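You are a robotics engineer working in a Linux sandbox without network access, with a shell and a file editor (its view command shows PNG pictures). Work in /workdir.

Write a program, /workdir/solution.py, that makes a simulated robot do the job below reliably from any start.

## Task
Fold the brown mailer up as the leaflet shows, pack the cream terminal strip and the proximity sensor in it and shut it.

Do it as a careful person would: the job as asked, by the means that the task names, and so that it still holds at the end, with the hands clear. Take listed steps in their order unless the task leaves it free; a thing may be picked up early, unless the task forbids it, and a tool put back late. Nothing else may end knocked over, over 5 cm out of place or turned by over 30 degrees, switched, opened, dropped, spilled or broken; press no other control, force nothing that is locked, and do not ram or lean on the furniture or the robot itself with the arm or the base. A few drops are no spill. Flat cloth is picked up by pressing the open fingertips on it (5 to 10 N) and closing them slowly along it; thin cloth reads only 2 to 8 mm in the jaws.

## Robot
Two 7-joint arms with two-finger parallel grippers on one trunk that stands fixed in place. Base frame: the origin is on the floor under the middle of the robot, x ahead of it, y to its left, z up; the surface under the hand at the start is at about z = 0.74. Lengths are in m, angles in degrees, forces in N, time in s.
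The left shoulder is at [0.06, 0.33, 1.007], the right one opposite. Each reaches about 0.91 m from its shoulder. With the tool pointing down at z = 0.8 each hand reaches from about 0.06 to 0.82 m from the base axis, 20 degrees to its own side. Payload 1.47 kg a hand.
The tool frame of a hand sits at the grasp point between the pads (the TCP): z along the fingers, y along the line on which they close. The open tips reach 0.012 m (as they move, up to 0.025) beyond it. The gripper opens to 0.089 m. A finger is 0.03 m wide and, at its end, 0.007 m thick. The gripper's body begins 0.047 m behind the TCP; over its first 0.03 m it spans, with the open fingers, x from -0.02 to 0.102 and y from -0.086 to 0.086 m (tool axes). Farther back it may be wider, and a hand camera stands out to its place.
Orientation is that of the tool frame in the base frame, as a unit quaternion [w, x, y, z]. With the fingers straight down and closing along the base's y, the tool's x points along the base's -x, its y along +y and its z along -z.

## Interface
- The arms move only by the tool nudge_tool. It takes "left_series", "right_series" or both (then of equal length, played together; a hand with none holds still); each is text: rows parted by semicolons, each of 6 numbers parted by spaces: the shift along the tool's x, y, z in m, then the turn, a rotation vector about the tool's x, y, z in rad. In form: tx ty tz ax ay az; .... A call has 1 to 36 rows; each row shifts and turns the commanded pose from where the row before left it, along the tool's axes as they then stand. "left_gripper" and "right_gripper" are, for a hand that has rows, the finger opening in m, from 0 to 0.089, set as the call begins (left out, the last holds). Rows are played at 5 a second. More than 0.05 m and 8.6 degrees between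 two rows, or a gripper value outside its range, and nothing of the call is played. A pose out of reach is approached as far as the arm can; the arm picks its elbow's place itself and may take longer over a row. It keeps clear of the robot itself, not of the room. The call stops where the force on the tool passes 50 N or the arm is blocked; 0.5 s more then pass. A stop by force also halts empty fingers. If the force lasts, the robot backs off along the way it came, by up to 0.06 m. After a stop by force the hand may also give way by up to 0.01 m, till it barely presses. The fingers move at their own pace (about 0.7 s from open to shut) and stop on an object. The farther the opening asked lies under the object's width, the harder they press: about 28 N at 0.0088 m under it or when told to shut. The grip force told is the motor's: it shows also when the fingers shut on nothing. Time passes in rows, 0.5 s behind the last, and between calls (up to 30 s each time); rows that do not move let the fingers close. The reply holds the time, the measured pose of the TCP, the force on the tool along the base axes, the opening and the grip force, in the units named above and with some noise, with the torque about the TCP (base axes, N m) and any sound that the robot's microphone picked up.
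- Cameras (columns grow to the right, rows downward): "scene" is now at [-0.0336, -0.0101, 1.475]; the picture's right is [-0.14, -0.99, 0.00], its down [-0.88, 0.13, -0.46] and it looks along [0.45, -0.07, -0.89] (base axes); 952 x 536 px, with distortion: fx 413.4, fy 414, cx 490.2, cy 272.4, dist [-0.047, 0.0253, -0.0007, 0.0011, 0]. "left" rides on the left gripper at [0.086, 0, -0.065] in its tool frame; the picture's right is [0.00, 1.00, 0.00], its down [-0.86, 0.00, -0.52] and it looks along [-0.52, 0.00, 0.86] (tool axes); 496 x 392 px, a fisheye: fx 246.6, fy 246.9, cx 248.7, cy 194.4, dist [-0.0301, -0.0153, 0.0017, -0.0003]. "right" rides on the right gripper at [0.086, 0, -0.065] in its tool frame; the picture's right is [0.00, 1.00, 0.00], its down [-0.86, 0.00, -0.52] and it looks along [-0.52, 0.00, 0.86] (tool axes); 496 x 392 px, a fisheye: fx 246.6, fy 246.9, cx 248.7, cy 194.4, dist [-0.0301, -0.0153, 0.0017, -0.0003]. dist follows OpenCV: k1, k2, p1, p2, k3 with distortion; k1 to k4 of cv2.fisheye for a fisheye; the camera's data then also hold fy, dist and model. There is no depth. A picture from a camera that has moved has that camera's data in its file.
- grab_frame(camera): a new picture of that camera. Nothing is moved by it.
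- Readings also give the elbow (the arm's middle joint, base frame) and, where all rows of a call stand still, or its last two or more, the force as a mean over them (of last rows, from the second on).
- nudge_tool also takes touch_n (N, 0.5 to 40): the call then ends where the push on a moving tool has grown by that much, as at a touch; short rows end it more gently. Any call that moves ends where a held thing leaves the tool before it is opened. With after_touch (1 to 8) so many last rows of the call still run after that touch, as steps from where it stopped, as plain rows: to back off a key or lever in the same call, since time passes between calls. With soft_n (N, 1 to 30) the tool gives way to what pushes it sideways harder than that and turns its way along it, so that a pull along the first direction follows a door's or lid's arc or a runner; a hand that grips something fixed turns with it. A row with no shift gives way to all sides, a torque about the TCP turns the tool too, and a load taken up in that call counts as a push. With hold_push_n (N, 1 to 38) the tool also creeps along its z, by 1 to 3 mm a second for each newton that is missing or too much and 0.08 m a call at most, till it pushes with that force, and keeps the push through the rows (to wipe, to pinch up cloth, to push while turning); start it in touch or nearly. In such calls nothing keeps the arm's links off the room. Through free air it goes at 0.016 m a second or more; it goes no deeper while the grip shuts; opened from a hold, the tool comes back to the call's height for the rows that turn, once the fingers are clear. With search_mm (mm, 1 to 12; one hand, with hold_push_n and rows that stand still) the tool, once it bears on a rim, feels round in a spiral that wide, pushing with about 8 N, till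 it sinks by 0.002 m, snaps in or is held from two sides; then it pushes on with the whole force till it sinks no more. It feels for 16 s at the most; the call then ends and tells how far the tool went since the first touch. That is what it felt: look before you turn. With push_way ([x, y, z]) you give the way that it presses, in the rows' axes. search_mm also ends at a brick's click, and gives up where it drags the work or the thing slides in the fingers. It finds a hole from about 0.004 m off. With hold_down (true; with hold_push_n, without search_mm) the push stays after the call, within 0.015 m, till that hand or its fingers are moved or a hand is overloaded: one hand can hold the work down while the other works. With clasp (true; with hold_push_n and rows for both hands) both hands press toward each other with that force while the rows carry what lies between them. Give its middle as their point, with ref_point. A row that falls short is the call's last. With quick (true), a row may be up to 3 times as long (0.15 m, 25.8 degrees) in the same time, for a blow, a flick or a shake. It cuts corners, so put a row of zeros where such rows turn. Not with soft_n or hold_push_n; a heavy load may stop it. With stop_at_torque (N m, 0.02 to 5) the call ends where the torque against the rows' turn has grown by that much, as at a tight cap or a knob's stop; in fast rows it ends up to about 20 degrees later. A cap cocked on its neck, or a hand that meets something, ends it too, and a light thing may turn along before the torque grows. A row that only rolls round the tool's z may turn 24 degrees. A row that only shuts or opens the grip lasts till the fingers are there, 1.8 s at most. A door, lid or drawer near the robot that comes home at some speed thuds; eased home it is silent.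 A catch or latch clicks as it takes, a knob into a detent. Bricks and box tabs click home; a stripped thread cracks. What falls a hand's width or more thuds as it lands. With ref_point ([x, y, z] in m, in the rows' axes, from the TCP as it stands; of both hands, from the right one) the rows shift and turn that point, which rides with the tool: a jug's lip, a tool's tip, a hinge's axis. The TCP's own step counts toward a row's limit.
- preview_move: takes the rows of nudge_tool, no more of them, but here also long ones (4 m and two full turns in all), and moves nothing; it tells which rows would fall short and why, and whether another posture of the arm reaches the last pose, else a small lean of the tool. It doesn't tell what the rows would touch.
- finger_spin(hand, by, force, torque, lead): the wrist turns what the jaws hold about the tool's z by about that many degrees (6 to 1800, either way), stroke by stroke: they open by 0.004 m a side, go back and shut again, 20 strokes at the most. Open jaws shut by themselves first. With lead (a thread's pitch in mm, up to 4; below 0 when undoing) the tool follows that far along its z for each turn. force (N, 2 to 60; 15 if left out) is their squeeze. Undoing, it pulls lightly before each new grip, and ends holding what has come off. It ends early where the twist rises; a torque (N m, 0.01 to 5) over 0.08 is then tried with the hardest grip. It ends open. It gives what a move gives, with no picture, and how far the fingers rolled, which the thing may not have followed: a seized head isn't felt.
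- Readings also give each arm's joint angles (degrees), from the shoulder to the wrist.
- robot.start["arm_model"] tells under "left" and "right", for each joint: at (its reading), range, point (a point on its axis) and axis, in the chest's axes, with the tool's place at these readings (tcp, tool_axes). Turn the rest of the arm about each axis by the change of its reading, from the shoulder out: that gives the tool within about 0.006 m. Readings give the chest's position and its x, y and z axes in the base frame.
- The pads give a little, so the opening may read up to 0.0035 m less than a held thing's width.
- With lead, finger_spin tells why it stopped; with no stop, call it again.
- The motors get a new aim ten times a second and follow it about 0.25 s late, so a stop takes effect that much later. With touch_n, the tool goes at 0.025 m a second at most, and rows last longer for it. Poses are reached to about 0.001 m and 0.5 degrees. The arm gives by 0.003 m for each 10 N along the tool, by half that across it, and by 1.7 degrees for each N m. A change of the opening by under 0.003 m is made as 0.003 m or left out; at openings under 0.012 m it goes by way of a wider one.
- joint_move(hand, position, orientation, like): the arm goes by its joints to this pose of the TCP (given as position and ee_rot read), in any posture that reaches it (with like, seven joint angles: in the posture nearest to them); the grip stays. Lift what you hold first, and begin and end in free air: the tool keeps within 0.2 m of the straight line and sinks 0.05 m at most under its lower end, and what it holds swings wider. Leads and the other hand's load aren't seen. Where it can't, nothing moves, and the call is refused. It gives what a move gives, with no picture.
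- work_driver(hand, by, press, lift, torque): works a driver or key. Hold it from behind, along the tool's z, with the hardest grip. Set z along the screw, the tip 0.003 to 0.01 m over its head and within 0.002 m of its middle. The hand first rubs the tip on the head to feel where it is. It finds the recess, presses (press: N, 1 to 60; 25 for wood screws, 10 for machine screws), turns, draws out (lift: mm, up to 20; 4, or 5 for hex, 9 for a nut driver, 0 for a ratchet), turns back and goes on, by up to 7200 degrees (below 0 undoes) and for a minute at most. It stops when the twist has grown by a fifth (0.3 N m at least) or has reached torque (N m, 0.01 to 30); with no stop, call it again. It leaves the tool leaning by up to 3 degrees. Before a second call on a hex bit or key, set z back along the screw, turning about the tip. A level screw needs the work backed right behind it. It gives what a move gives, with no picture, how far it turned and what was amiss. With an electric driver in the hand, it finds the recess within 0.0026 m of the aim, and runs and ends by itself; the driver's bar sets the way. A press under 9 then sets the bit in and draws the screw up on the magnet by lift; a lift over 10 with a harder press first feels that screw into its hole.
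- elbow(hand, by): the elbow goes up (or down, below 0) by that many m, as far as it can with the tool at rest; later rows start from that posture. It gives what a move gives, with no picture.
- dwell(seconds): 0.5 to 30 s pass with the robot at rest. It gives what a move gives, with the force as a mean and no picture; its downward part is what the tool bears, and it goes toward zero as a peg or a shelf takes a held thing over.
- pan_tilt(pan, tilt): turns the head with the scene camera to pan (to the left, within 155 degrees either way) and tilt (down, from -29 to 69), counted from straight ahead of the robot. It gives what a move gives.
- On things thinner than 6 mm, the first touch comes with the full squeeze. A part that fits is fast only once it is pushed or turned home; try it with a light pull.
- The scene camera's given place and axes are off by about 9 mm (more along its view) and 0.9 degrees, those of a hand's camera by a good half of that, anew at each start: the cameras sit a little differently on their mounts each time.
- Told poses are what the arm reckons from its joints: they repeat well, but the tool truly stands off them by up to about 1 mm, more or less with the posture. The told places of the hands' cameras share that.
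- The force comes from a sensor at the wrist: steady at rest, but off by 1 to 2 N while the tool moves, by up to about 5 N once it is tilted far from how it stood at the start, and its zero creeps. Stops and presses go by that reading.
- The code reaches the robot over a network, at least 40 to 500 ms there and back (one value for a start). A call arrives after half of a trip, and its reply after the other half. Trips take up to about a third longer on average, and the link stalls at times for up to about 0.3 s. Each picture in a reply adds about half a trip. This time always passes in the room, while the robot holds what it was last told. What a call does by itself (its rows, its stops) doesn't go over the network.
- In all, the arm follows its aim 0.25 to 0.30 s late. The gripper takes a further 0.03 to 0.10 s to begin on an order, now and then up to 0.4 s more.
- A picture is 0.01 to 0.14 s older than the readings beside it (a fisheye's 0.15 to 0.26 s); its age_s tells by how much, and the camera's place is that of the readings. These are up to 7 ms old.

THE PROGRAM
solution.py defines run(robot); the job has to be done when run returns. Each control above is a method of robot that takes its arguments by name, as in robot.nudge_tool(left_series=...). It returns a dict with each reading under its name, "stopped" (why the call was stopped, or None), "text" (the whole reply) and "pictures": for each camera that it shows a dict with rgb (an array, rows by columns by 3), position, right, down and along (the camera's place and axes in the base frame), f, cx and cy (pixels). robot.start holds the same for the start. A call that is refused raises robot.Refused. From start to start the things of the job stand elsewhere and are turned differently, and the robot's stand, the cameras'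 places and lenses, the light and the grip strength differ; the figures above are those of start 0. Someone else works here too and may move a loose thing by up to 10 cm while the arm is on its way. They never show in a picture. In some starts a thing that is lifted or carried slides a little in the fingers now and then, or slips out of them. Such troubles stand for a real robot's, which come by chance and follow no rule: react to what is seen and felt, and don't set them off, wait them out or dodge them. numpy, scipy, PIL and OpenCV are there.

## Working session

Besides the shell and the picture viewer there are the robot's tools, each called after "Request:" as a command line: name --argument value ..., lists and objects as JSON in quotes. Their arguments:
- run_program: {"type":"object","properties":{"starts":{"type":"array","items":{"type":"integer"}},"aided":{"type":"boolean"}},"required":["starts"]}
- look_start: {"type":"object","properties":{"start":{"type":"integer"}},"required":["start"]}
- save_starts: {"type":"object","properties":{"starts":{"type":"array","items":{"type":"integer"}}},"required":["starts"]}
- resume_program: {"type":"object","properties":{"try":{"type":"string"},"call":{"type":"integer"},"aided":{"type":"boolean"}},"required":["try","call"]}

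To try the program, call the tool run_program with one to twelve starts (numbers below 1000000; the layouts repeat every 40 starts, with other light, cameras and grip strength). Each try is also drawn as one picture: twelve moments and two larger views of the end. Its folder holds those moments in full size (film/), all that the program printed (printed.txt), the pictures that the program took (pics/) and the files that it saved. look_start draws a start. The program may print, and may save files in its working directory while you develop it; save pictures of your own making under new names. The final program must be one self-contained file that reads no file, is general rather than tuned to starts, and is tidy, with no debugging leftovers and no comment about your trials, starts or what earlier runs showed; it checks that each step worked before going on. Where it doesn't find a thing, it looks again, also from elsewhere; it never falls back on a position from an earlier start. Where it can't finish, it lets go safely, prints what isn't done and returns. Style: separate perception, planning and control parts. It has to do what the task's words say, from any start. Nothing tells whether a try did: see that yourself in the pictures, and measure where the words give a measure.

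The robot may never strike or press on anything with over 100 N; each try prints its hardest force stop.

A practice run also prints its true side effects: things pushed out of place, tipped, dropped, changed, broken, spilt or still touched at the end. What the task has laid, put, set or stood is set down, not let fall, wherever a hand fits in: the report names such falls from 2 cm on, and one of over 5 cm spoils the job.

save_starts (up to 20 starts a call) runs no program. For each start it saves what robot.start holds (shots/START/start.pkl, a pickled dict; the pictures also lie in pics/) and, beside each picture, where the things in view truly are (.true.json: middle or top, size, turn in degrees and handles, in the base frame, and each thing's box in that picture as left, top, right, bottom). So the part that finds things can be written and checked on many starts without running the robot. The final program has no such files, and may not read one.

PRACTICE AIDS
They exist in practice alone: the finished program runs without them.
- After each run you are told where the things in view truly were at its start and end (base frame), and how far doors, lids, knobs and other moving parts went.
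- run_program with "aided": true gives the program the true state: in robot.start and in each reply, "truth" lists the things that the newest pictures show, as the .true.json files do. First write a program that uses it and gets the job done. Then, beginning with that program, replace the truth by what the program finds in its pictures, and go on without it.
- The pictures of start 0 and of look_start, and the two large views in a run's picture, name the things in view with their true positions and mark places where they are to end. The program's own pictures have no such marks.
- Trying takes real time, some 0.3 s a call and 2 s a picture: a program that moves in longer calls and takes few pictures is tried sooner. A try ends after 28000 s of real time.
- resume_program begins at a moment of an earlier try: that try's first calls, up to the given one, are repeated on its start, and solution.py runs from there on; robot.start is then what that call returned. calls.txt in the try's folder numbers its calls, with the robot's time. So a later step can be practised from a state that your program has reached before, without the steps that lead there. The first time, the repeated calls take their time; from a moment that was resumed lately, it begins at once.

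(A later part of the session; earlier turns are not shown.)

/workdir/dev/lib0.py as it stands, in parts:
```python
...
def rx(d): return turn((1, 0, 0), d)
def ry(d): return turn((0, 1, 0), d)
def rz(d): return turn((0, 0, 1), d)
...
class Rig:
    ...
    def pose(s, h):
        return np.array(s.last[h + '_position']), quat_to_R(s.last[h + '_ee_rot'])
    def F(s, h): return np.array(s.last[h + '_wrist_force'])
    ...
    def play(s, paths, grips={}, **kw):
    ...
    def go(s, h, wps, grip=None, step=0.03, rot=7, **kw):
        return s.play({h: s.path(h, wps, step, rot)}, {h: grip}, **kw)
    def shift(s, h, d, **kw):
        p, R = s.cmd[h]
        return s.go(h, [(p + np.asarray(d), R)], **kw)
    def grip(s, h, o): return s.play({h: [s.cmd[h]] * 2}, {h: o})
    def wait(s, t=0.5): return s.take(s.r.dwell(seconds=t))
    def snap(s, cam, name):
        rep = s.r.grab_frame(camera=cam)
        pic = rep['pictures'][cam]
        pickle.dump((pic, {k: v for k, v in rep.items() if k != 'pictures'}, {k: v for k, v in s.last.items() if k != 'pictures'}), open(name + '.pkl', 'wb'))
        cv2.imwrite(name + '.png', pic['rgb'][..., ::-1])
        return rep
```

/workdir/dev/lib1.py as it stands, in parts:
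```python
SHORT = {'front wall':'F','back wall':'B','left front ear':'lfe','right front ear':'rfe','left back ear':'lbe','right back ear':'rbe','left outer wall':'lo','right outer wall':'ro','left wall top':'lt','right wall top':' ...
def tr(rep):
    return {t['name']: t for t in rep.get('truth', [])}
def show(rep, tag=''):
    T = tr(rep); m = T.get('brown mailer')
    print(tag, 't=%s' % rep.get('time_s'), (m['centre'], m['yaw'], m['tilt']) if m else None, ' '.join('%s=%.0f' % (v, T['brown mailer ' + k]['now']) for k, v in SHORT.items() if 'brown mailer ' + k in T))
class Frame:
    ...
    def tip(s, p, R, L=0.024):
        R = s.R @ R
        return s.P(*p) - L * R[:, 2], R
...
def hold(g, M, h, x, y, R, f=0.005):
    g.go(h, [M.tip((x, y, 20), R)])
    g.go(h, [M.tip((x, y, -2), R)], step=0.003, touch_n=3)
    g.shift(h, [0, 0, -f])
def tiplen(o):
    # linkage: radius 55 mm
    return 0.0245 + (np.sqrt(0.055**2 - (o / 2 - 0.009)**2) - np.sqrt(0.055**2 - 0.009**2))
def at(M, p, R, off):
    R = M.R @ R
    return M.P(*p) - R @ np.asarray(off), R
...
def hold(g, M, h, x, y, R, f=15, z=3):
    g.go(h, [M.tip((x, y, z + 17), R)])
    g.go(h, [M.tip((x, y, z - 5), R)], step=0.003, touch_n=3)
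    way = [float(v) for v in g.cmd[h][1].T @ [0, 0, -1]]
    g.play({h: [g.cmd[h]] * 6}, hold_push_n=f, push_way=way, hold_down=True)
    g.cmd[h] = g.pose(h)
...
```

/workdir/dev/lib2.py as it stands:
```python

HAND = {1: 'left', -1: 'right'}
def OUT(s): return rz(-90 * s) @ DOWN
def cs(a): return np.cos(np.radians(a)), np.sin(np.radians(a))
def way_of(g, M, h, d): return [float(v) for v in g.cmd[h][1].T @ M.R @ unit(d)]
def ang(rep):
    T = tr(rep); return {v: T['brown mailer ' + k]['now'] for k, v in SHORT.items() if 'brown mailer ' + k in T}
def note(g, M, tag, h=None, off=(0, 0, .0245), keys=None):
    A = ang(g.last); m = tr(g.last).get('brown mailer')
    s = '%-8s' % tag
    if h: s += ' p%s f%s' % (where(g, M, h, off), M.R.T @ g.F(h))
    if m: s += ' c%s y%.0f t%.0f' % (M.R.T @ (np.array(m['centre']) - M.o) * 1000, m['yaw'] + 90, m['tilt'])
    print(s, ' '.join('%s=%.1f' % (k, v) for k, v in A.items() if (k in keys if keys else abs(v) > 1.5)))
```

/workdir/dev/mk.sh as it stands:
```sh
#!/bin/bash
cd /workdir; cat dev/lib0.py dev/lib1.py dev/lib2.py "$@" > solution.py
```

Request:
resume_program --try "runs/020_start6" --call 22 --aided true

```text
start 6: the program ran to its end; ended at 197 s after 33 calls; force stops 0; side effects: spares box back is still touched; picture: runs/021_start6/film.png
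truly, at the start (base frame, m): brown mailer middle [0.385, -0.051, 0.741], turned -93.0 degrees; cream terminal strip middle [0.385, 0.306, 0.748], turned -76.0 degrees; brown mailer inside top [0.389, -0.051, 0.743], turned -93.0 degrees; proximity sensor middle [0.378, -0.373, 0.752], turned -107.0 degrees; brown mailer left wall top middle [0.392, 0.109, 0.741], turned to 0.0 degrees (shut 90.0, open 0.0); brown mailer left outer wall middle [0.391, 0.074, 0.741], turned to -0.0 degrees (shut 90.0, open 0.0); brown mailer left inner wall middle [0.394, 0.143, 0.741], turned to 0.0 degrees (shut 90.0, open 0.0); brown mailer left front ear middle [0.304, 0.068, 0.741], turned to -0.0 degrees (shut 90.0, open 0.0); brown mailer left back ear middle [0.477, 0.06, 0.741], turned to 0.0 degrees (shut 90.0, open 0.0); brown mailer right inner wall middle [0.376, -0.245, 0.741], turned to 0.0 degrees (shut 90.0, open 0.0); brown mailer right wall top middle [0.378, -0.211, 0.741], turned to 0.0 degrees (shut 90.0, open 0.0); brown mailer right outer wall middle [0.379, -0.176, 0.741], turned to -0.0 degrees (shut 90.0, open 0.0); brown mailer right back ear middle [0.466, -0.17, 0.741], turned to 0.0 degrees (shut 90.0, open 0.0); brown mailer right front ear middle [0.293, -0.162, 0.741], turned to -0.0 degrees (shut 90.0, open 0.0); brown mailer front wall middle [0.297, -0.047, 0.741], turned to 0.0 degrees (shut 90.0, open 0.0); brown mailer back wall middle [0.473, -0.055, 0.741], turned to -0.0 degrees (shut 90.0, open 0.0)
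truly, at the end (base frame, m): brown mailer middle [0.416, -0.052, 0.792], turned -93.0 degrees; cream terminal strip middle [0.385, 0.306, 0.748], turned -76.0 degrees; brown mailer inside top [0.419, -0.052, 0.789], turned -93.0 degrees; proximity sensor middle [0.378, -0.373, 0.752], turned -107.0 degrees; brown mailer back wall middle [0.474, -0.055, 0.742], turned to 62.4 degrees (shut 90.0, open 0.0); brown mailer front wall middle [0.377, -0.05, 0.87], turned to 1.4 degrees (shut 90.0, open 0.0); brown mailer lid middle [0.56, -0.059, 0.742], turned to 0.7 degrees (shut 90.0, open 0.0); brown mailer left front ear middle [0.382, 0.064, 0.869], turned to -0.0 degrees (shut 90.0, open 0.0); brown mailer left back ear middle [0.477, 0.06, 0.742], turned to 0.1 degrees (shut 90.0, open 0.0); brown mailer right back ear middle [0.467, -0.17, 0.742], turned to 0.1 degrees (shut 90.0, open 0.0); brown mailer left lid wing middle [0.565, 0.046, 0.742], turned to 0.1 degrees (shut 90.0, open 0.0); brown mailer right lid wing middle [0.555, -0.164, 0.742], turned to 0.1 degrees (shut 90.0, open 0.0); brown mailer left outer wall middle [0.422, 0.073, 0.792], turned to 0.5 degrees (shut 90.0, open 0.0); brown mailer tuck flap middle [0.642, -0.062, 0.742], turned to -0.0 degrees (shut 90.0, open 0.0); brown mailer right outer wall middle [0.411, -0.177, 0.792], turned to 0.6 degrees (shut 90.0, open 0.0); brown mailer right front ear middle [0.372, -0.165, 0.869], turned to 0.0 degrees (shut 90.0, open 0.0)
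truly, parts that move: brown mailer left wall top turns from 90 (shut) to 0 (open) degrees: 0 at the start, 0 to 0 on the way, -0 at the end; brown mailer left outer wall turns from 90 (shut) to 0 (open) degrees: -0 at the start, -0 to 2.2 on the way, 0.5 at the end; brown mailer left inner wall turns from 90 (shut) to 0 (open) degrees: 0 at the start, 0 to 0 on the way, 0 at the end; brown mailer left front ear turns from 90 (shut) to 0 (open) degrees: -0 at the start, -0 to -0 on the way, -0 at the end; brown mailer left back ear turns from 90 (shut) to 0 (open) degrees: 0 at the start, 0 to 0.1 on the way, 0.1 at the end; brown mailer right inner wall turns from 90 (shut) to 0 (open) degrees: 0 at the start, 0 to 0 on the way, 0 at the end; brown mailer right wall top turns from 90 (shut) to 0 (open) degrees: 0 at the start, 0 to 0 on the way, 0 at the end; brown mailer right outer wall turns from 90 (shut) to 0 (open) degrees: -0 at the start, -0 to 2.3 on the way, 0.6 at the end
behind B=23.4 F=1.0 f[-0.1  0.3] | 
55 B=51.4 F=2.3 f[-1.7  0.5] | mid B=40.3 F=2.3 f[-0.1 -0.1] | back B=25.4 F=1.4 f[0.2 0.3] | 24.5
70 B=66.3 F=3.6 f[-1.7  0.4] | mid B=52.8 F=3.6 f[ 0.  -0.2] | back B=28.9 F=1.4 f[0.2 0. ] | 27.3
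70 B=66.4 F=3.2 f[-1.2  0.9] | 70 B=66.5 F=3.2 f[-1.1  0.5] | mid B=53.2 F=3.1 f[-0.5  0.1] | back B=34.5 F=1.4 f[0.2 0.2] | 33.1
90 B=87.9 F=2.9 f[-1.1  0.1] | mid B=70.0 F=2.9 f[-0.3 -0.3] | back B=39.5 F=1.4 f[0.1 0.3] | 38.2
110 B=107.9 F=7.5 f[-2.8  1.2] | mid B=87.9 F=2.9 f[-0.4  0.2] | back B=52.6 F=1.4 f[0.5 0.4] | 51.1
110 B=108.1 F=7.6 f[-3.   1.5] | 110 B=108.2 F=7.6 f[-2.9  1.5] | mid B=88.1 F=2.5 f[0.1 0.3] | back B=63.8 F=1.4 f[0.2 0.4] | 62.4
110 B=108.2 F=7.5 f[-3.1  1.1] | mid B=88.2 F=2.5 f[-0.1  0.1] | back B=63.8 F=1.4 f[0.1 0.5] | 62.5
```

```bash
cd /workdir; tail -3 runs/021_start6/calls.txt; cat > dev/e.py <<'E'

def run(robot):
    g = Rig(robot); g.quiet = True
    M = Frame.__new__(Frame); M.o = np.array([.385, -.051, .74]); M.R = rz(-3)
    s = 1; A, B = HAND[s], HAND[-s]
    robot.grab_frame(camera='scene')
    off = (0, 0, .0245); y = s * 40
    def pin(th, be, r=33):
        c, sn = cs(th); c2, s2 = cs(be)
        return at(M, (56.5 - 113 * c - r * c2, y, 1.5 + 113 * sn + r * s2), ry(be - 90) @ rx(-s * 10) @ OUT(s), off)
    g.shift(A, [-.03, 0, .04])
    g.go(A, [pin(62.4, 63.5, 80)], grip=0.03)
    g.go(A, [pin(62.4, 63.5)], step=0.01); note(g, M, 'over', A)
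    g.grip(A, 0); note(g, M, 'pinch %.4f' % g.last[A + '_opening'], A)
    p, R = g.pose(B); g.cmd[B] = p, R
    g.go(B, [(p - R[:, 2] * 0.03, R), (p + M.R @ [0.02, -s * .22, .15], R)]); note(g, M, 'alone', A)
    t0, b0 = 62.4, 63.5
    for t1, b1 in ((45, 65), (30, 70), (15, 80), (0, 90), (0, 110), (0, 90), (0, 70), (0, 60)):
        g.play({A: [pin(t0 + (t1 - t0) * u, b0 + (b1 - b0) * u) for u in np.linspace(0, 1, 9)[1:]]}); note(g, M, '%d %d' % (t1, b1), A); print(g.last[A + '_wrist_torque']); t0, b0 = t1, b1
    g.grip(A, 0.03); note(g, M, 'open', A)
    g.go(A, [pin(0, 60, 100)])
    show(g.snap('scene', 'a'))
E
dev/mk.sh dev/s1.py dev/e.py
```

```text
53 191.2 s nudge_tool
54 196.9 s dwell
55 197.1 s grab_frame
```

Request:
resume_program --try "runs/021_start6" --call 55 --aided true

```text
start 6: the program ran to its end; ended at 230 s after 17 calls; force stops 0; side effects: none; picture: runs/022_start6/film.png
truly, at the start (base frame, m): brown mailer middle [0.385, -0.051, 0.741], turned -93.0 degrees; cream terminal strip middle [0.385, 0.306, 0.748], turned -76.0 degrees; brown mailer inside top [0.389, -0.051, 0.743], turned -93.0 degrees; proximity sensor middle [0.378, -0.373, 0.752], turned -107.0 degrees; brown mailer left wall top middle [0.392, 0.109, 0.741], turned to 0.0 degrees (shut 90.0, open 0.0); brown mailer left outer wall middle [0.391, 0.074, 0.741], turned to -0.0 degrees (shut 90.0, open 0.0); brown mailer left inner wall middle [0.394, 0.143, 0.741], turned to 0.0 degrees (shut 90.0, open 0.0); brown mailer left front ear middle [0.304, 0.068, 0.741], turned to -0.0 degrees (shut 90.0, open 0.0); brown mailer left back ear middle [0.477, 0.06, 0.741], turned to 0.0 degrees (shut 90.0, open 0.0); brown mailer right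 inner wall middle [0.376, -0.245, 0.741], turned to 0.0 degrees (shut 90.0, open 0.0); brown mailer right wall top middle [0.378, -0.211, 0.741], turned to 0.0 degrees (shut 90.0, open 0.0); brown mailer right outer wall middle [0.379, -0.176, 0.741], turned to -0.0 degrees (shut 90.0, open 0.0); brown mailer right back ear middle [0.466, -0.17, 0.741], turned to 0.0 degrees (shut 90.0, open 0.0); brown mailer right front ear middle [0.293, -0.162, 0.741], turned to -0.0 degrees (shut 90.0, open 0.0); brown mailer front wall middle [0.297, -0.047, 0.741], turned to 0.0 degrees (shut 90.0, open 0.0); brown mailer back wall middle [0.473, -0.055, 0.741], turned to -0.0 degrees (shut 90.0, open 0.0)
truly, at the end (base frame, m): brown mailer middle [0.384, -0.052, 0.741], turned -94.0 degrees; cream terminal strip middle [0.385, 0.306, 0.748], turned -76.0 degrees; brown mailer inside top [0.388, -0.052, 0.743], turned -94.0 degrees; proximity sensor middle [0.378, -0.373, 0.752], turned -107.0 degrees; brown mailer front wall middle [0.31, -0.047, 0.767], turned to 55.5 degrees (shut 90.0, open 0.0); brown mailer left front ear middle [0.318, 0.068, 0.766], turned to -0.0 degrees (shut 90.0, open 0.0); brown mailer right lid wing middle [0.504, -0.164, 0.837], turned to 0.1 degrees (shut 90.0, open 0.0); brown mailer left outer wall middle [0.392, 0.073, 0.742], turned to 0.3 degrees (shut 90.0, open 0.0); brown mailer right back ear middle [0.451, -0.171, 0.766], turned to 0.1 degrees (shut 90.0, open 0.0); brown mailer right front ear middle [0.304, -0.162, 0.766], turned to 0.0 degrees (shut 90.0, open 0.0); brown mailer left wall top middle [0.394, 0.108, 0.742], turned to -0.0 degrees (shut 90.0, open 0.0); brown mailer right inner wall middle [0.372, -0.245, 0.742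], turned to -0.0 degrees (shut 90.0, open 0.0); brown mailer back wall middle [0.459, -0.056, 0.767], turned to 53.6 degrees (shut 90.0, open 0.0); brown mailer right wall top middle [0.374, -0.211, 0.742], turned to -0.0 degrees (shut 90.0, open 0.0); brown mailer left inner wall middle [0.396, 0.142, 0.742], turned to -0.0 degrees (shut 90.0, open 0.0); brown mailer tuck flap middle [0.559, -0.062, 0.903], turned to -0.0 degrees (shut 90.0, open 0.0)
truly, parts that move: brown mailer left wall top turns from 90 (shut) to 0 (open) degrees: 0 at the start, 0 to 0 on the way, -0 at the end; brown mailer left outer wall turns from 90 (shut) to 0 (open) degrees: -0 at the start, -0 to 2.1 on the way, 0.3 at the end; brown mailer left inner wall turns from 90 (shut) to 0 (open) degrees: 0 at the start, 0 to 0 on the way, -0 at the end; brown mailer left front ear turns from 90 (shut) to 0 (open) degrees: -0 at the start, -0 to -0 on the way, -0 at the end; brown mailer left back ear turns from 90 (shut) to 0 (open) degrees: 0 at the start, 0 to 0.1 on the way, 0.1 at the end; brown mailer right inner wall turns from 90 (shut) to 0 (open) degrees: 0 at the start, 0 to 0 on the way, -0 at the end; brown mailer right wall top turns from 90 (shut) to 0 (open) degrees: 0 at the start, 0 to 0 on the way, -0 at the end; brown mailer right outer wall turns from 90 (shut) to 0 (open) degrees: -0 at the start, -0 to 2.1 on the way, 0.2 at the end
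over     p[-10.7  38.9 130.9] f[0.2 0.2 0.6] c[30.   0.6 52. ] y-3 t62 B=61.6
pinch 0.0032 p[-10.1  39.4 131. ] f[ 0.5 -0.3  0.4] c[31.   0.6 52. ] y-3 t63 B=62.2
alone    p[ -9.8  39.1 131. ] f[-0.   0.9  1.2] c[31.1 -0.4 52. ] y-3 t62 B=61.9
45 65    p[-36.5  39.1 113.4] f[-1.1  1.2  5.3] c[16.  -0.2 43. ] y-3 t47 F=16.9 B=53.3
[-0.16, -0.27, 0.02]
30 70    p[-52.9  39.3  90.1] f[-0.8 -0.5  3.7] c[ 7.  -0.6 31. ] y-4 t31 F=38.4 B=53.2
[0.04, -0.23, -0.05]
15 80    p[-58.   39.3  63.2] f[-0.6  0.1  2.1] c[ 2.  -0.9 16. ] y-4 t15 F=64.1 B=53.2
[-0.23, -0.21, -0.04]
0 90     p[-56.8  39.3  34. ] f[0.9 0.6 1.7] c[0. 0. 2.] y-3 t0 F=89.5 B=53.3
[-0.01, -0.12, 0.07]
0 110    p[-45.6  39.6  32.1] f[-0.3  1.4  5.1] c[-1.  -0.1  2. ] y-3 t0 F=110.0 B=53.6
[0.19, 0.01, 0.01]
0 90     p[-57.6  38.8  34. ] f[0.2 0.8 4.3] c[-0.9 -1.1  2. ] y-3 t0 F=89.6 B=53.8
[0.23, -0.15, 0.08]
0 70     p[-67.8  38.3  31.9] f[ 1.4 -0.1  5.5] c[ 0.1 -1.   2. ] y-3 t0 F=69.5 B=53.8
[0.12, -0.15, -0.03]
0 60     p[-73.4  38.7  29.4] f[-0.3 -0.8  4.9] c[-0.9 -1.1  2. ] y-4 t0 F=59.8 B=53.6
[0.2, -0.05, 0.0]
open     p[-73.3  39.   28.6] f[-0.1 -0.2  0.6] c[-0.9 -1.1  1. ] y-4 t0 F=55.5 B=53.6
 t=None ([0.384, -0.052, 0.741], -94.0, 0) F=56 B=54 lfe=-0 rfe=0 rbe=0 lo=0 lt=-0 rt=-0 li=-0 ri=-0 rw=0 tuck=-0
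```

```bash
cd /workdir; tail -2 runs/022_start6/calls.txt; cat > dev/e.py <<'E'

def run(robot):
    g = Rig(robot); g.quiet = True
    M = Frame.__new__(Frame); M.o = np.array([.384, -.052, .74]); M.R = rz(-3.6)
    s = 1; A, B = HAND[s], HAND[-s]
    robot.grab_frame(camera='scene')
    H = rx(s * 20) @ OUT(-s)
    g.go(B, [M.tip((10, -s * 190, 130), H), M.tip((10, -s * 130, 60), H)])
    hold(g, M, B, 10, -s * 125, H, 25, z=7)
    note(g, M, 'held', B)
    W = rx(-s * 10) @ OUT(s); off = (0, 0, .0245); y = -s * 0
    def pt(a, r=48, t=8):
        c, sn = cs(a); return at(M, (-56.5 - r * c - t * sn, y, 1.5 + r * sn - t * c * (1 if a < 90 else .45)), W, off)
    g.go(A, [M.tip((-125, y, 90), W), M.tip((-125, y, 30), W)], grip=0)
    def sh(t):
        a = ang(g.last); f = M.R.T @ g.F(A)
        print('%s F=%.1f f%s' % (t, a['F'], f[[0, 2]]), end=' | ')
    a0 = 40
    def arc(a1):
        nonlocal a0
        g.play({A: [pt(a) for a in np.linspace(a0, a1, int(abs(a1 - a0) / 4) + 2)[1:]] + [pt(a1)] * 3}); a0 = a1; sh(a1)
    g.go(A, [pt(40)])
    for a in (70, 90, 110, 120, 130, 110, 90, 60): arc(a)
    print()
    arc(130); g.wait(10); sh('w'); arc(60); print()
    arc(130); g.wait(30); sh('w'); arc(60); print()
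    arc(140); arc(150); g.wait(20); sh('w'); arc(70); print()
    arc(160); arc(170); g.wait(20); sh('w'); arc(150); arc(130); arc(110); arc(70); g.wait(30); sh('w'); print()
    show(g.snap('scene', 'a'))
E
dev/mk.sh dev/s1.py dev/e.py
```

```text
71 230.1 s nudge_tool
72 230.3 s grab_frame
```

Request:
resume_program --try "runs/022_start6" --call 72 --aided true

```text
start 6: the program ran to its end; ended at 433 s after 37 calls; force stops 0; side effects: spares box right side is still touched; picture: runs/023_start6/film.png
truly, at the start (base frame, m): brown mailer middle [0.385, -0.051, 0.741], turned -93.0 degrees; cream terminal strip middle [0.385, 0.306, 0.748], turned -76.0 degrees; brown mailer inside top [0.389, -0.051, 0.743], turned -93.0 degrees; proximity sensor middle [0.378, -0.373, 0.752], turned -107.0 degrees; brown mailer left wall top middle [0.392, 0.109, 0.741], turned to 0.0 degrees (shut 90.0, open 0.0); brown mailer left outer wall middle [0.391, 0.074, 0.741], turned to -0.0 degrees (shut 90.0, open 0.0); brown mailer left inner wall middle [0.394, 0.143, 0.741], turned to 0.0 degrees (shut 90.0, open 0.0); brown mailer left front ear middle [0.304, 0.068, 0.741], turned to -0.0 degrees (shut 90.0, open 0.0); brown mailer left back ear middle [0.477, 0.06, 0.741], turned to 0.0 degrees (shut 90.0, open 0.0); brown mailer right inner wall middle [0.376, -0.245, 0.741], turned to 0.0 degrees (shut 90.0, open 0.0); brown mailer right wall top middle [0.378, -0.211, 0.741], turned to 0.0 degrees (shut 90.0, open 0.0); brown mailer right outer wall middle [0.379, -0.176, 0.741], turned to -0.0 degrees (shut 90.0, open 0.0); brown mailer right back ear middle [0.466, -0.17, 0.741], turned to 0.0 degrees (shut 90.0, open 0.0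); brown mailer right front ear middle [0.293, -0.162, 0.741], turned to -0.0 degrees (shut 90.0, open 0.0); brown mailer front wall middle [0.297, -0.047, 0.741], turned to 0.0 degrees (shut 90.0, open 0.0); brown mailer back wall middle [0.473, -0.055, 0.741], turned to -0.0 degrees (shut 90.0, open 0.0)
truly, at the end (base frame, m): brown mailer middle [0.392, -0.052, 0.741], turned -96.0 degrees; brown mailer inside top [0.396, -0.053, 0.743], turned -96.0 degrees; proximity sensor middle [0.378, -0.373, 0.752], turned -107.0 degrees; brown mailer right outer wall middle [0.379, -0.176, 0.741], turned to -0.0 degrees (shut 90.0, open 0.0); brown mailer right wall top middle [0.375, -0.211, 0.741], turned to 0.4 degrees (shut 90.0, open 0.0); brown mailer front wall middle [0.34, -0.046, 0.773], turned to 96.5 degrees (shut 90.0, open 0.0); brown mailer right inner wall middle [0.372, -0.245, 0.742], turned to -0.0 degrees (shut 90.0, open 0.0); brown mailer right back ear middle [0.454, -0.174, 0.766], turned to 0.1 degrees (shut 90.0, open 0.0); brown mailer right front ear middle [0.311, -0.153, 0.773], turned to -41.6 degrees (shut 90.0, open 0.0); brown mailer left front ear middle [0.335, 0.063, 0.773], turned to -41.6 degrees (shut 90.0, open 0.0); brown mailer right lid wing middle [0.507, -0.171, 0.837], turned to 0.1 degrees (shut 90.0, open 0.0); brown mailer back wall middle [0.467, -0.06, 0.767], turned to 53.6 degrees (shut 90.0, open 0.0); brown mailer left outer wall middle [0.406, 0.072, 0.742], turned to -0.0 degrees (shut 90.0, open 0.0); brown mailer lid middle [0.518, -0.066, 0.836], turned to -0.1 degrees (shut 90.0, open 0.0); brown mailer left wall top middle [0.41, 0.107, 0.742], turned to 0.0 degrees (shut 90.0, open 0.0); brown mailer left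 back ear middle [0.479, 0.054, 0.766], turned to 0.1 degrees (shut 90.0, open 0.0)
truly, parts that move: brown mailer left wall top turns from 90 (shut) to 0 (open) degrees: 0 at the start, 0 to 0 on the way, 0 at the end; brown mailer left outer wall turns from 90 (shut) to 0 (open) degrees: -0 at the start, -0 to 0.6 on the way, -0 at the end; brown mailer left inner wall turns from 90 (shut) to 0 (open) degrees: 0 at the start, 0 to 0 on the way, -0 at the end; brown mailer left front ear turns from 90 (shut) to 0 (open) degrees: -0 at the start, -72.9 to -0 on the way, -41.6 at the end; brown mailer left back ear turns from 90 (shut) to 0 (open) degrees: 0 at the start, 0 to 0.1 on the way, 0.1 at the end; brown mailer right inner wall turns from 90 (shut) to 0 (open) degrees: 0 at the start, 0 to 0 on the way, -0 at the end; brown mailer right wall top turns from 90 (shut) to 0 (open) degrees: 0 at the start, 0 to 0.4 on the way, 0.4 at the end; brown mailer right outer wall turns from 90 (shut) to 0 (open) degrees: -0 at the start, -0 to 0.9 on the way, -0 at the end
held     p[  10.1 -124.     7.7] f[-2.7 -0.1 25.7] c[-0.1  1.   1. ] y-4 t0 F=55.5 B=53.6
70 F=81.0 f[-0.9 -0.2] | 90 F=96.2 f[-2.3 -0.4] | 110 F=107.4 f[-3.   0.8] | 120 F=117.7 f[-3.5  1. ] | 130 F=127.8 f[-3.5  0.7] | 110 F=107.4 f[-1.7  0.9] | 90 F=89.1 f[-0.6 -0.5] | 60 F=67.6 f[-1.7  9.7] | 
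130 F=128.5 f[-2.8  0.9] | w F=128.5 f[-2.7  0.9] | 60 F=66.9 f[-1.7  8.9] | 
130 F=127.7 f[-2.9  1. ] | w F=127.7 f[-1.6  1.7] | 60 F=66.1 f[-1.1  7.7] | 
140 F=136.6 f[-4.3  2.7] | 150 F=141.9 f[-6.6  8.4] | w F=143.2 f[-4.6  6.5] | 70 F=85.4 f[0.3 0.2] | 
160 F=145.4 f[-9.8 19.4] | 170 F=151.1 f[-14.1  28.8] | w F=160.9 f[-3.3 11.5] | 150 F=144.7 f[-0.2  1.5] | 130 F=121.3 f[-0.8  0.3] | 110 F=100.0 f[-0.1  0.2] | 70 F=96.5 f[0.2 0.4] | w F=96.5 f[0.3 0.1] | 
 t=None ([0.392, -0.052, 0.741], -96.0, 0) F=96 B=54 lfe=-42 rfe=-42 lbe=0 rbe=0 lo=-0 ro=-0 lt=0 rt=0 ri=-0 lid=-0 rw=0
```

```bash
cd /workdir; cat >> dev/lib2.py <<'E'
PIV = {'front wall': (-56.5, 0), 'back wall': (56.5, 0), 'left outer wall': (0, 93.3), 'right outer wall': (0, -93.3)}
def locate(g):
    T = tr(g.r.grab_frame(camera='scene'))
    a, b = [], []
    for k, v in PIV.items():
        if 'brown mailer ' + k in T: a.append(v); b.append(T['brown mailer ' + k]['pivot'][:2])
    if 'brown mailer' in T: a.append((0, 0)); b.append(T['brown mailer']['centre'][:2])
    a = np.array(a) / 1000; b = np.array(b); a0 = a - a.mean(0); b0 = b - b.mean(0)
    yaw = np.degrees(np.arctan2((a0[:, 0] * b0[:, 1] - a0[:, 1] * b0[:, 0]).sum(), (a0 * b0).sum()))
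    if len(a) < 4:
        ax = [np.degrees(np.arctan2(T['brown mailer ' + k]['axis'][1], T['brown mailer ' + k]['axis'][0])) - d for k, d in (('front wall', 90), ('back wall', -90), ('left outer wall', 0), ('right outer wall', 180)) if 'brown mailer ' + k in T]
        yaw = np.mean([(v + 180) % 360 - 180 for v in ax])
    M = Frame.__new__(Frame); M.R = rz(yaw); M.o = np.r_[b.mean(0) - M.R[:2, :2] @ a.mean(0), 0.74]
    M.ang = {v: T['brown mailer ' + k]['now'] for k, v in SHORT.items() if 'brown mailer ' + k in T}
    print('locate', M.o[:2] * 1000, '%.1f' % yaw, len(a), ' '.join('%s=%.1f' % (k, v) for k, v in M.ang.items() if abs(v) > 1.5))
    return M
TIP = (0, 0, .0245)
def lin(a, b, step): return np.linspace(a, b, int(np.ceil(abs(b - a) / step)) + 1)[1:]
def unhold(g, h, d=0.03):
    p, R = g.pose(h); g.cmd[h] = p, R
    g.go(h, [(p - R[:, 2] * d, R)])
E
cat > dev/s2.py <<'E'

def over_front(g, M, s, top=141):
    A = HAND[s]; o = 0.04
    W = rx(-s * 10) @ ry(-5) @ OUT(s); off = [0, -s * o / 2, tiplen(o)]; y = -s * 18
    def pt(a, r=46):
        c, sn = cs(a); return at(M, (-56.5 - max(r * c, 61 * c) - 1.5 * sn, y, 1.5 + r * sn - 1.5 * c), W, off)
    g.go(A, [at(M, (-108, y, 90), W, off), at(M, (-108, y, 34), W, off)], grip=o)
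    g.play({A: [pt(a) for a in lin(45, top, 4)] + [pt(top)] * 2}); note(g, M, 'front', A, off)
    g.wait(14); note(g, M, 'w', A, off)
    g.play({A: [pt(a) for a in lin(top, 90, 5)] + [at(M, (-72, y, 50), W, off), at(M, (-75, y, 75), W, off), at(M, (-75, y, 100), W, off)]}); note(g, M, 'rest', A, off)

def over_back(g, M, s, top=141):
    A = HAND[s]; o = 0.03
    off = [0, s * o / 2, tiplen(o)]; y = s * 0
    def pt(a, r, lean):
        c, sn = cs(a); return at(M, (56.5 + r * c + 1.5 * sn, y, 1.5 + r * sn - 1.5 * c), rx(-s * 10) @ ry(lean) @ OUT(s), off)
    W = rx(-s * 10) @ OUT(s)
    g.go(A, [at(M, (-75, y, 270), W, off), at(M, (215, y, 270), W, off), at(M, (215, y, 175), W, off)], grip=o)
    def edge(a):
        c, sn = cs(a); return at(M, (56.5 + 229.5 * c + 1.5, y, 229.5 * sn - 18), W, off)
    g.play({A: [edge(a) for a in lin(50, 95, 3)]}); note(g, M, 'edge', A, off)
E
cat > dev/e.py <<'E'

def run(robot):
    g = Rig(robot); g.quiet = True
    M = locate(g)
    s = 1; A, B = HAND[s], HAND[-s]
    H = rx(s * 20) @ OUT(-s)
    g.go(B, [M.tip((10, -s * 190, 130), H), M.tip((10, -s * 150, 60), H)])
    hold(g, M, B, 0, -s * 135, H, 25, z=7)
    note(g, M, 'held', B)
    over_front(g, M, s)
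    M = locate(g)
    over_back(g, M, s)
    g.snap('scene', 'a')
E
dev/mk.sh dev/s1.py dev/s2.py dev/e.py
```

```text
(no output)
```

```bash
cd /workdir; python3 - <<'E'
s=open('dev/s2.py').read()
i=s.index('def over_back')
s=s[:i]+'''def over_back(g, M, s, top=141):
    A = HAND[s]; y = s * 0
    def pt(a, r, lean, t=8):
        c, sn = cs(a); return at(M, (56.5 + r * c + t * sn, y, 1.5 + r * sn - min(t * c, 4 * c)), rx(-s * 10) @ ry(lean) @ OUT(s), TIP)
    W = rx(-s * 10) @ OUT(s)
    def edge(a, lean):
        c, sn = cs(a); return at(M, (56.5 + 229.5 * c + 13, y, 229.5 * sn - 26), rx(-s * 10) @ ry(lean) @ OUT(s), TIP)
    g.go(A, [at(M, (-75, y, 250), W, TIP), at(M, (215, y, 250), W, TIP), edge(46, 0)], grip=0)
    g.play({A: [edge(a, max(0, a - 70) / 2) for a in lin(46, 100, 3)]}); note(g, M, 'edge', A)
    g.go(A, [pt(106, 180, 24), pt(106, 120, 24)], step=0.008); note(g, M, 'mid', A)
    g.go(A, [pt(106, 52, 24)], step=0.008); note(g, M, 'low', A)
    g.play({A: [pt(a, 52, 24 - (a - 106) / 2, 8 - (a - 106) / 12) for a in lin(106, top, 3)]}); note(g, M, 'top', A)
    g.wait(14); note(g, M, 'w', A)
    g.play({A: [pt(a, 52, 24 - (a - 106) / 2, 8 - (a - 106) / 12) for a in lin(top, 106, 4)] + [pt(a, 52 + (106 - a), 24 + (106 - a) * .7) for a in lin(106, 76, 4)]}); note(g, M, 'rest', A)
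'''
open('dev/s2.py','w').write(s)
E
dev/mk.sh dev/s1.py dev/s2.py dev/e.py
```

```text
(no output)
```

Request:
resume_program --try "runs/022_start6" --call 72 --aided true

```text
start 6: the program ran to its end; ended at 306 s after 21 calls; force stops 0; side effects: spares box right dust is still touched; spares box right side is still touched; picture: runs/024_start6/film.png
truly, at the start (base frame, m): brown mailer middle [0.385, -0.051, 0.741], turned -93.0 degrees; cream terminal strip middle [0.385, 0.306, 0.748], turned -76.0 degrees; brown mailer inside top [0.389, -0.051, 0.743], turned -93.0 degrees; proximity sensor middle [0.378, -0.373, 0.752], turned -107.0 degrees; brown mailer left wall top middle [0.392, 0.109, 0.741], turned to 0.0 degrees (shut 90.0, open 0.0); brown mailer left outer wall middle [0.391, 0.074, 0.741], turned to -0.0 degrees (shut 90.0, open 0.0); brown mailer left inner wall middle [0.394, 0.143, 0.741], turned to 0.0 degrees (shut 90.0, open 0.0); brown mailer left front ear middle [0.304, 0.068, 0.741], turned to -0.0 degrees (shut 90.0, open 0.0); brown mailer left back ear middle [0.477, 0.06, 0.741], turned to 0.0 degrees (shut 90.0, open 0.0); brown mailer right inner wall middle [0.376, -0.245, 0.741], turned to 0.0 degrees (shut 90.0, open 0.0); brown mailer right wall top middle [0.378, -0.211, 0.741], turned to 0.0 degrees (shut 90.0, open 0.0); brown mailer right outer wall middle [0.379, -0.176, 0.741], turned to -0.0 degrees (shut 90.0, open 0.0); brown mailer right back ear middle [0.466, -0.17, 0.741], turned to 0.0 degrees (shut 90.0, open 0.0); brown mailer right front ear middle [0.293, -0.162, 0.741], turned to -0.0 degrees (shut 90.0, open 0.0); brown mailer front wall middle [0.297, -0.047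, 0.741], turned to 0.0 degrees (shut 90.0, open 0.0); brown mailer back wall middle [0.473, -0.055, 0.741], turned to -0.0 degrees (shut 90.0, open 0.0)
truly, at the end (base frame, m): brown mailer middle [0.381, -0.051, 0.741], turned -92.0 degrees; cream terminal strip middle [0.385, 0.306, 0.748], turned -76.0 degrees; brown mailer inside top [0.385, -0.051, 0.743], turned -92.0 degrees; proximity sensor middle [0.378, -0.373, 0.752], turned -107.0 degrees; brown mailer right wall top middle [0.375, -0.211, 0.741], turned to 0.5 degrees (shut 90.0, open 0.0); brown mailer right outer wall middle [0.376, -0.176, 0.741], turned to -0.0 degrees (shut 90.0, open 0.0); brown mailer right back ear middle [0.414, -0.167, 0.765], turned to -0.2 degrees (shut 90.0, open 0.0); brown mailer right inner wall middle [0.374, -0.245, 0.742], turned to -0.0 degrees (shut 90.0, open 0.0); brown mailer right front ear middle [0.316, -0.164, 0.771], turned to -1.1 degrees (shut 90.0, open 0.0); brown mailer right lid wing middle [0.369, -0.149, 0.842], turned to -44.4 degrees (shut 90.0, open 0.0); brown mailer back wall middle [0.417, -0.052, 0.766], turned to 129.8 degrees (shut 90.0, open 0.0); brown mailer lid middle [0.36, -0.05, 0.831], turned to 2.0 degrees (shut 90.0, open 0.0); brown mailer left back ear middle [0.422, 0.062, 0.765], turned to -0.1 degrees (shut 90.0, open 0.0); brown mailer front wall middle [0.32, -0.049, 0.772], turned to 82.4 degrees (shut 90.0, open 0.0); brown mailer left lid wing middle [0.364, 0.055, 0.831], turned to 0.1 degrees (shut 90.0, open 0.0); brown mailer left outer wall middle [0.385, 0.074, 0.741], turned to -0.0 degrees (shut 90.0, open 0.0)
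truly, parts that move: brown mailer left wall top turns from 90 (shut) to 0 (open) degrees: 0 at the start, 0 to 0 on the way, 0 at the end; brown mailer left outer wall turns from 90 (shut) to 0 (open) degrees: -0 at the start, -0 to 0.3 on the way, -0 at the end; brown mailer left inner wall turns from 90 (shut) to 0 (open) degrees: 0 at the start, 0 to 0 on the way, -0 at the end; brown mailer left front ear turns from 90 (shut) to 0 (open) degrees: -0 at the start, -5.5 to -0 on the way, -1.1 at the end; brown mailer left back ear turns from 90 (shut) to 0 (open) degrees: 0 at the start, -0.1 to 0.1 on the way, -0.1 at the end; brown mailer right inner wall turns from 90 (shut) to 0 (open) degrees: 0 at the start, 0 to 0 on the way, -0 at the end; brown mailer right wall top turns from 90 (shut) to 0 (open) degrees: 0 at the start, 0 to 0.5 on the way, 0.5 at the end; brown mailer right outer wall turns from 90 (shut) to 0 (open) degrees: -0 at the start, -0 to 0.2 on the way, -0 at the end
locate [384.3 -51.5] -3.5 4 F=55.5 B=53.6
held     p[   0.2 -134.3    7.8] f[-2.3  0.3 24.2] c[0.6 0.6 1. ] y-4 t0 F=55.5 B=53.6
front    p[-23.  -17.7  33.3] f[-4.8  0.6  5. ] c[0.6 0.6 1. ] y-4 t0 F=137.9 B=53.6 lfe=-3.3 rfe=-3.9
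w        p[-22.4 -17.5  33. ] f[-4.   0.2  4.4] c[0.6 0.6 1. ] y-4 t0 F=138.6 B=53.6 lfe=-5.5 rfe=-5.5
rest     p[-75.2 -16.9 100. ] f[ 0.  -0.2 -0.3] c[0.6 0.6 1. ] y-4 t0 F=82.5 B=53.6
locate [385.2 -51.2] -3.7 5 F=82.5 B=53.6
edge     p[ 30.    0.2 199.5] f[ 0.7  0.2 -0.1] c[-0.2  0.2  1. ] y-4 t0 F=82.5 B=97.4 lid=4.3
mid      p[ 31.9   1.2 118.7] f[0.6 0.2 0.4] c[-0.2  0.2  1. ] y-4 t0 F=82.5 B=102.7 lid=4.5
low      p[50.4  1.2 53.4] f[1.3 0.1 1.1] c[-0.2  0.2  1. ] y-4 t0 F=82.5 B=104.3 lid=1.8
top      p[21.7  1.7 40.2] f[2.6 0.4 4.4] c[-4.2 -0.1  1. ] y-2 t0 F=82.4 B=134.2 lid=-4.9 rw=-46.0
w        p[21.7  1.7 40. ] f[2.6 0.3 4.2] c[-4.2 -0.1  1. ] y-2 t0 F=82.4 B=134.3 lid=-4.9 rw=-45.8
rest     p[83.3 -0.1 80.3] f[ 0.   0.  -0.2] c[-4.2 -0.1  1. ] y-2 t0 F=82.4 B=129.8 lid=2.0 rw=-44.4
```

View /workdir/runs/024_start6/film.png

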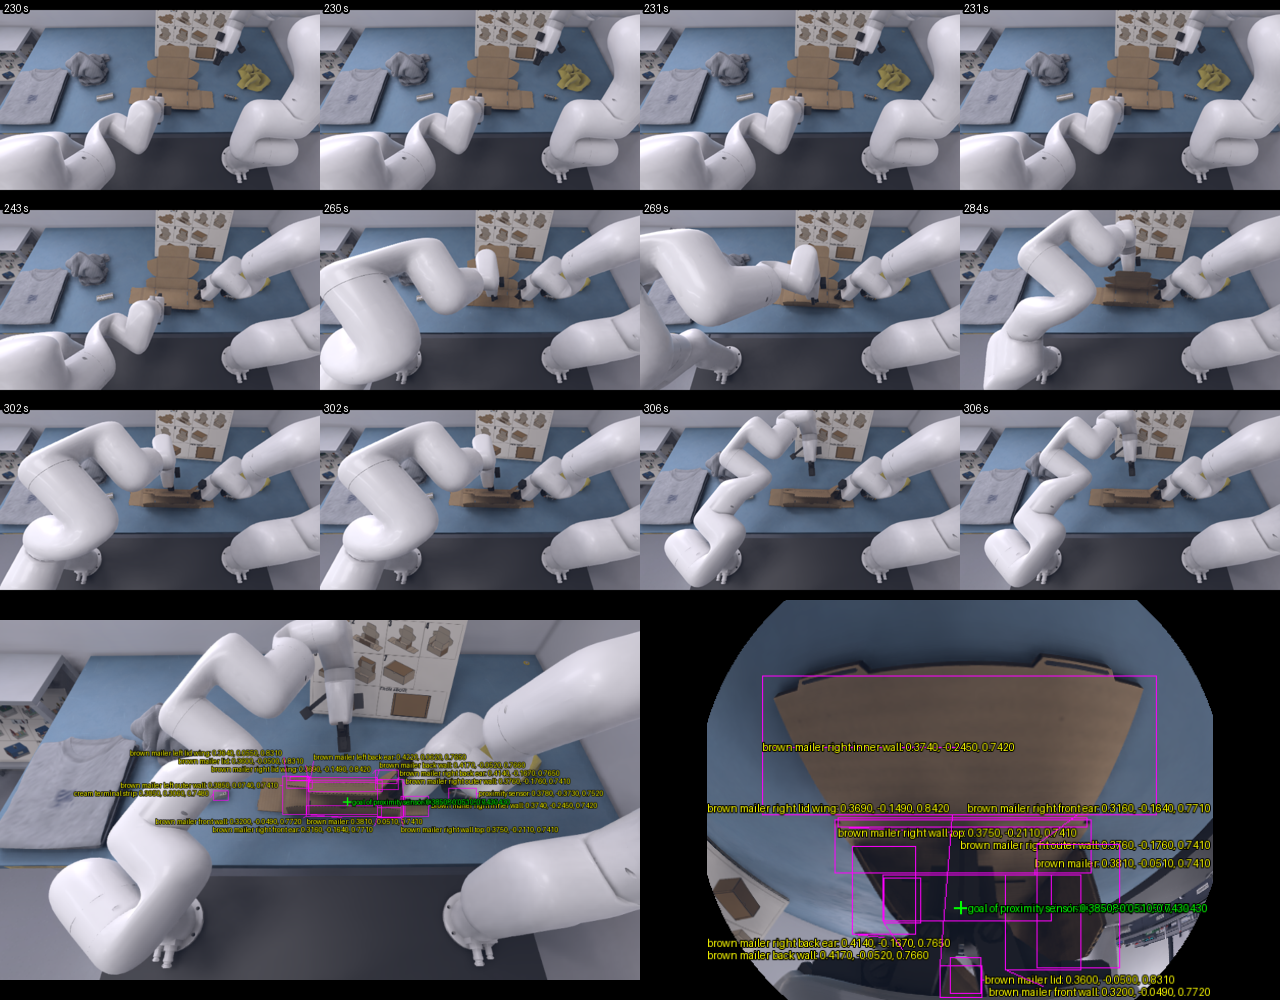

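```bash
cd /workdir; cat > dev/s3.py <<'E'

def pinch_front(g, M, s, y=25, lean=20, be=90):
    A = HAND[s]
    def pin(be, r):
        c, sn = cs(be); return at(M, (-56.5 - r * c, s * y, 1.5 + r * sn), ry(be - 90) @ rx(-s * lean) @ OUT(s), TIP)
    f = M.ang.get('F', 83)
    g.go(A, [pin(f, 110)], grip=0.03)
    g.go(A, [pin(f, 30)], step=0.015)
    g.grip(A, 0); note(g, M, 'pinch', A)
    g.go(A, [pin(be, 29.5)], rot=3); note(g, M, 'hold', A)
    return pin

def fold_ear(g, M, s, e, top=140):
    # e=-1 front, +1 back
    A = HAND[s]
    def pt(a, r=38):
        c, sn = cs(a)
        fore = e * (10 - 25 * np.clip(a, 0, 140) / 140)
        R = ry(fore) @ rx(-s * 30) @ OUT(s)
        n = np.array([e * c, s * sn, 0])
        t = 1.5 + abs(n @ R[:, 0]) * 15 + abs(n @ R[:, 1]) * 7
        p = np.array([e * (56.5 - r * sn), s * (90 + r * c), 17]) + t * n
        return at(M, p, R, TIP)
    p, R = pt(-25)
    out = M.R @ [0, s * .05, .04]
    g.go(A, [(p + out + [0, 0, .03], R), (p + out, R)], grip=0)
    g.go(A, [(p, R)], step=.015); note(g, M, 'behind', A)
    a0 = -25
    for a1 in (45, 90, top):
        g.play({A: [pt(a) for a in lin(a0, a1, 6)]}); note(g, M, 'ear %d' % a1, A); a0 = a1
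    g.wait(12); note(g, M, 'w', A)
    g.play({A: [pt(a) for a in lin(top, 55, 8)]}); note(g, M, 'rest', A)
    g.shift(A, out + [0, 0, .03])
E
cat > dev/e.py <<'E'

def run(robot):
    g = Rig(robot); g.quiet = True
    M = locate(g)
    s = 1; A, B = HAND[s], HAND[-s]
    H = rx(s * 30) @ OUT(-s)
    g.go(B, [M.tip((10, -s * 190, 130), H), M.tip((10, -s * 150, 60), H)])
    hold(g, M, B, 0, -s * 143, H, 25, z=10)
    note(g, M, 'held', B)
    over_front(g, M, s)
    M = locate(g)
    over_back(g, M, s, 143)
    W = rx(-s * 15) @ OUT(s)
    g.go(A, [at(M, (150, 0, 200), ry(25) @ W, TIP), at(M, (150, 0, 270), W, TIP), at(M, (-60, 30, 270), W, TIP)])
    unhold(g, B, .08)
    M = locate(g)
    pinch_front(g, M, s)
    g.snap('scene', 'a')
    fold_ear(g, M, -s, -1)
    fold_ear(g, M, -s, 1)
    locate(g)
E
dev/mk.sh dev/s1.py dev/s2.py dev/s3.py dev/e.py
```

```text
(no output)
```

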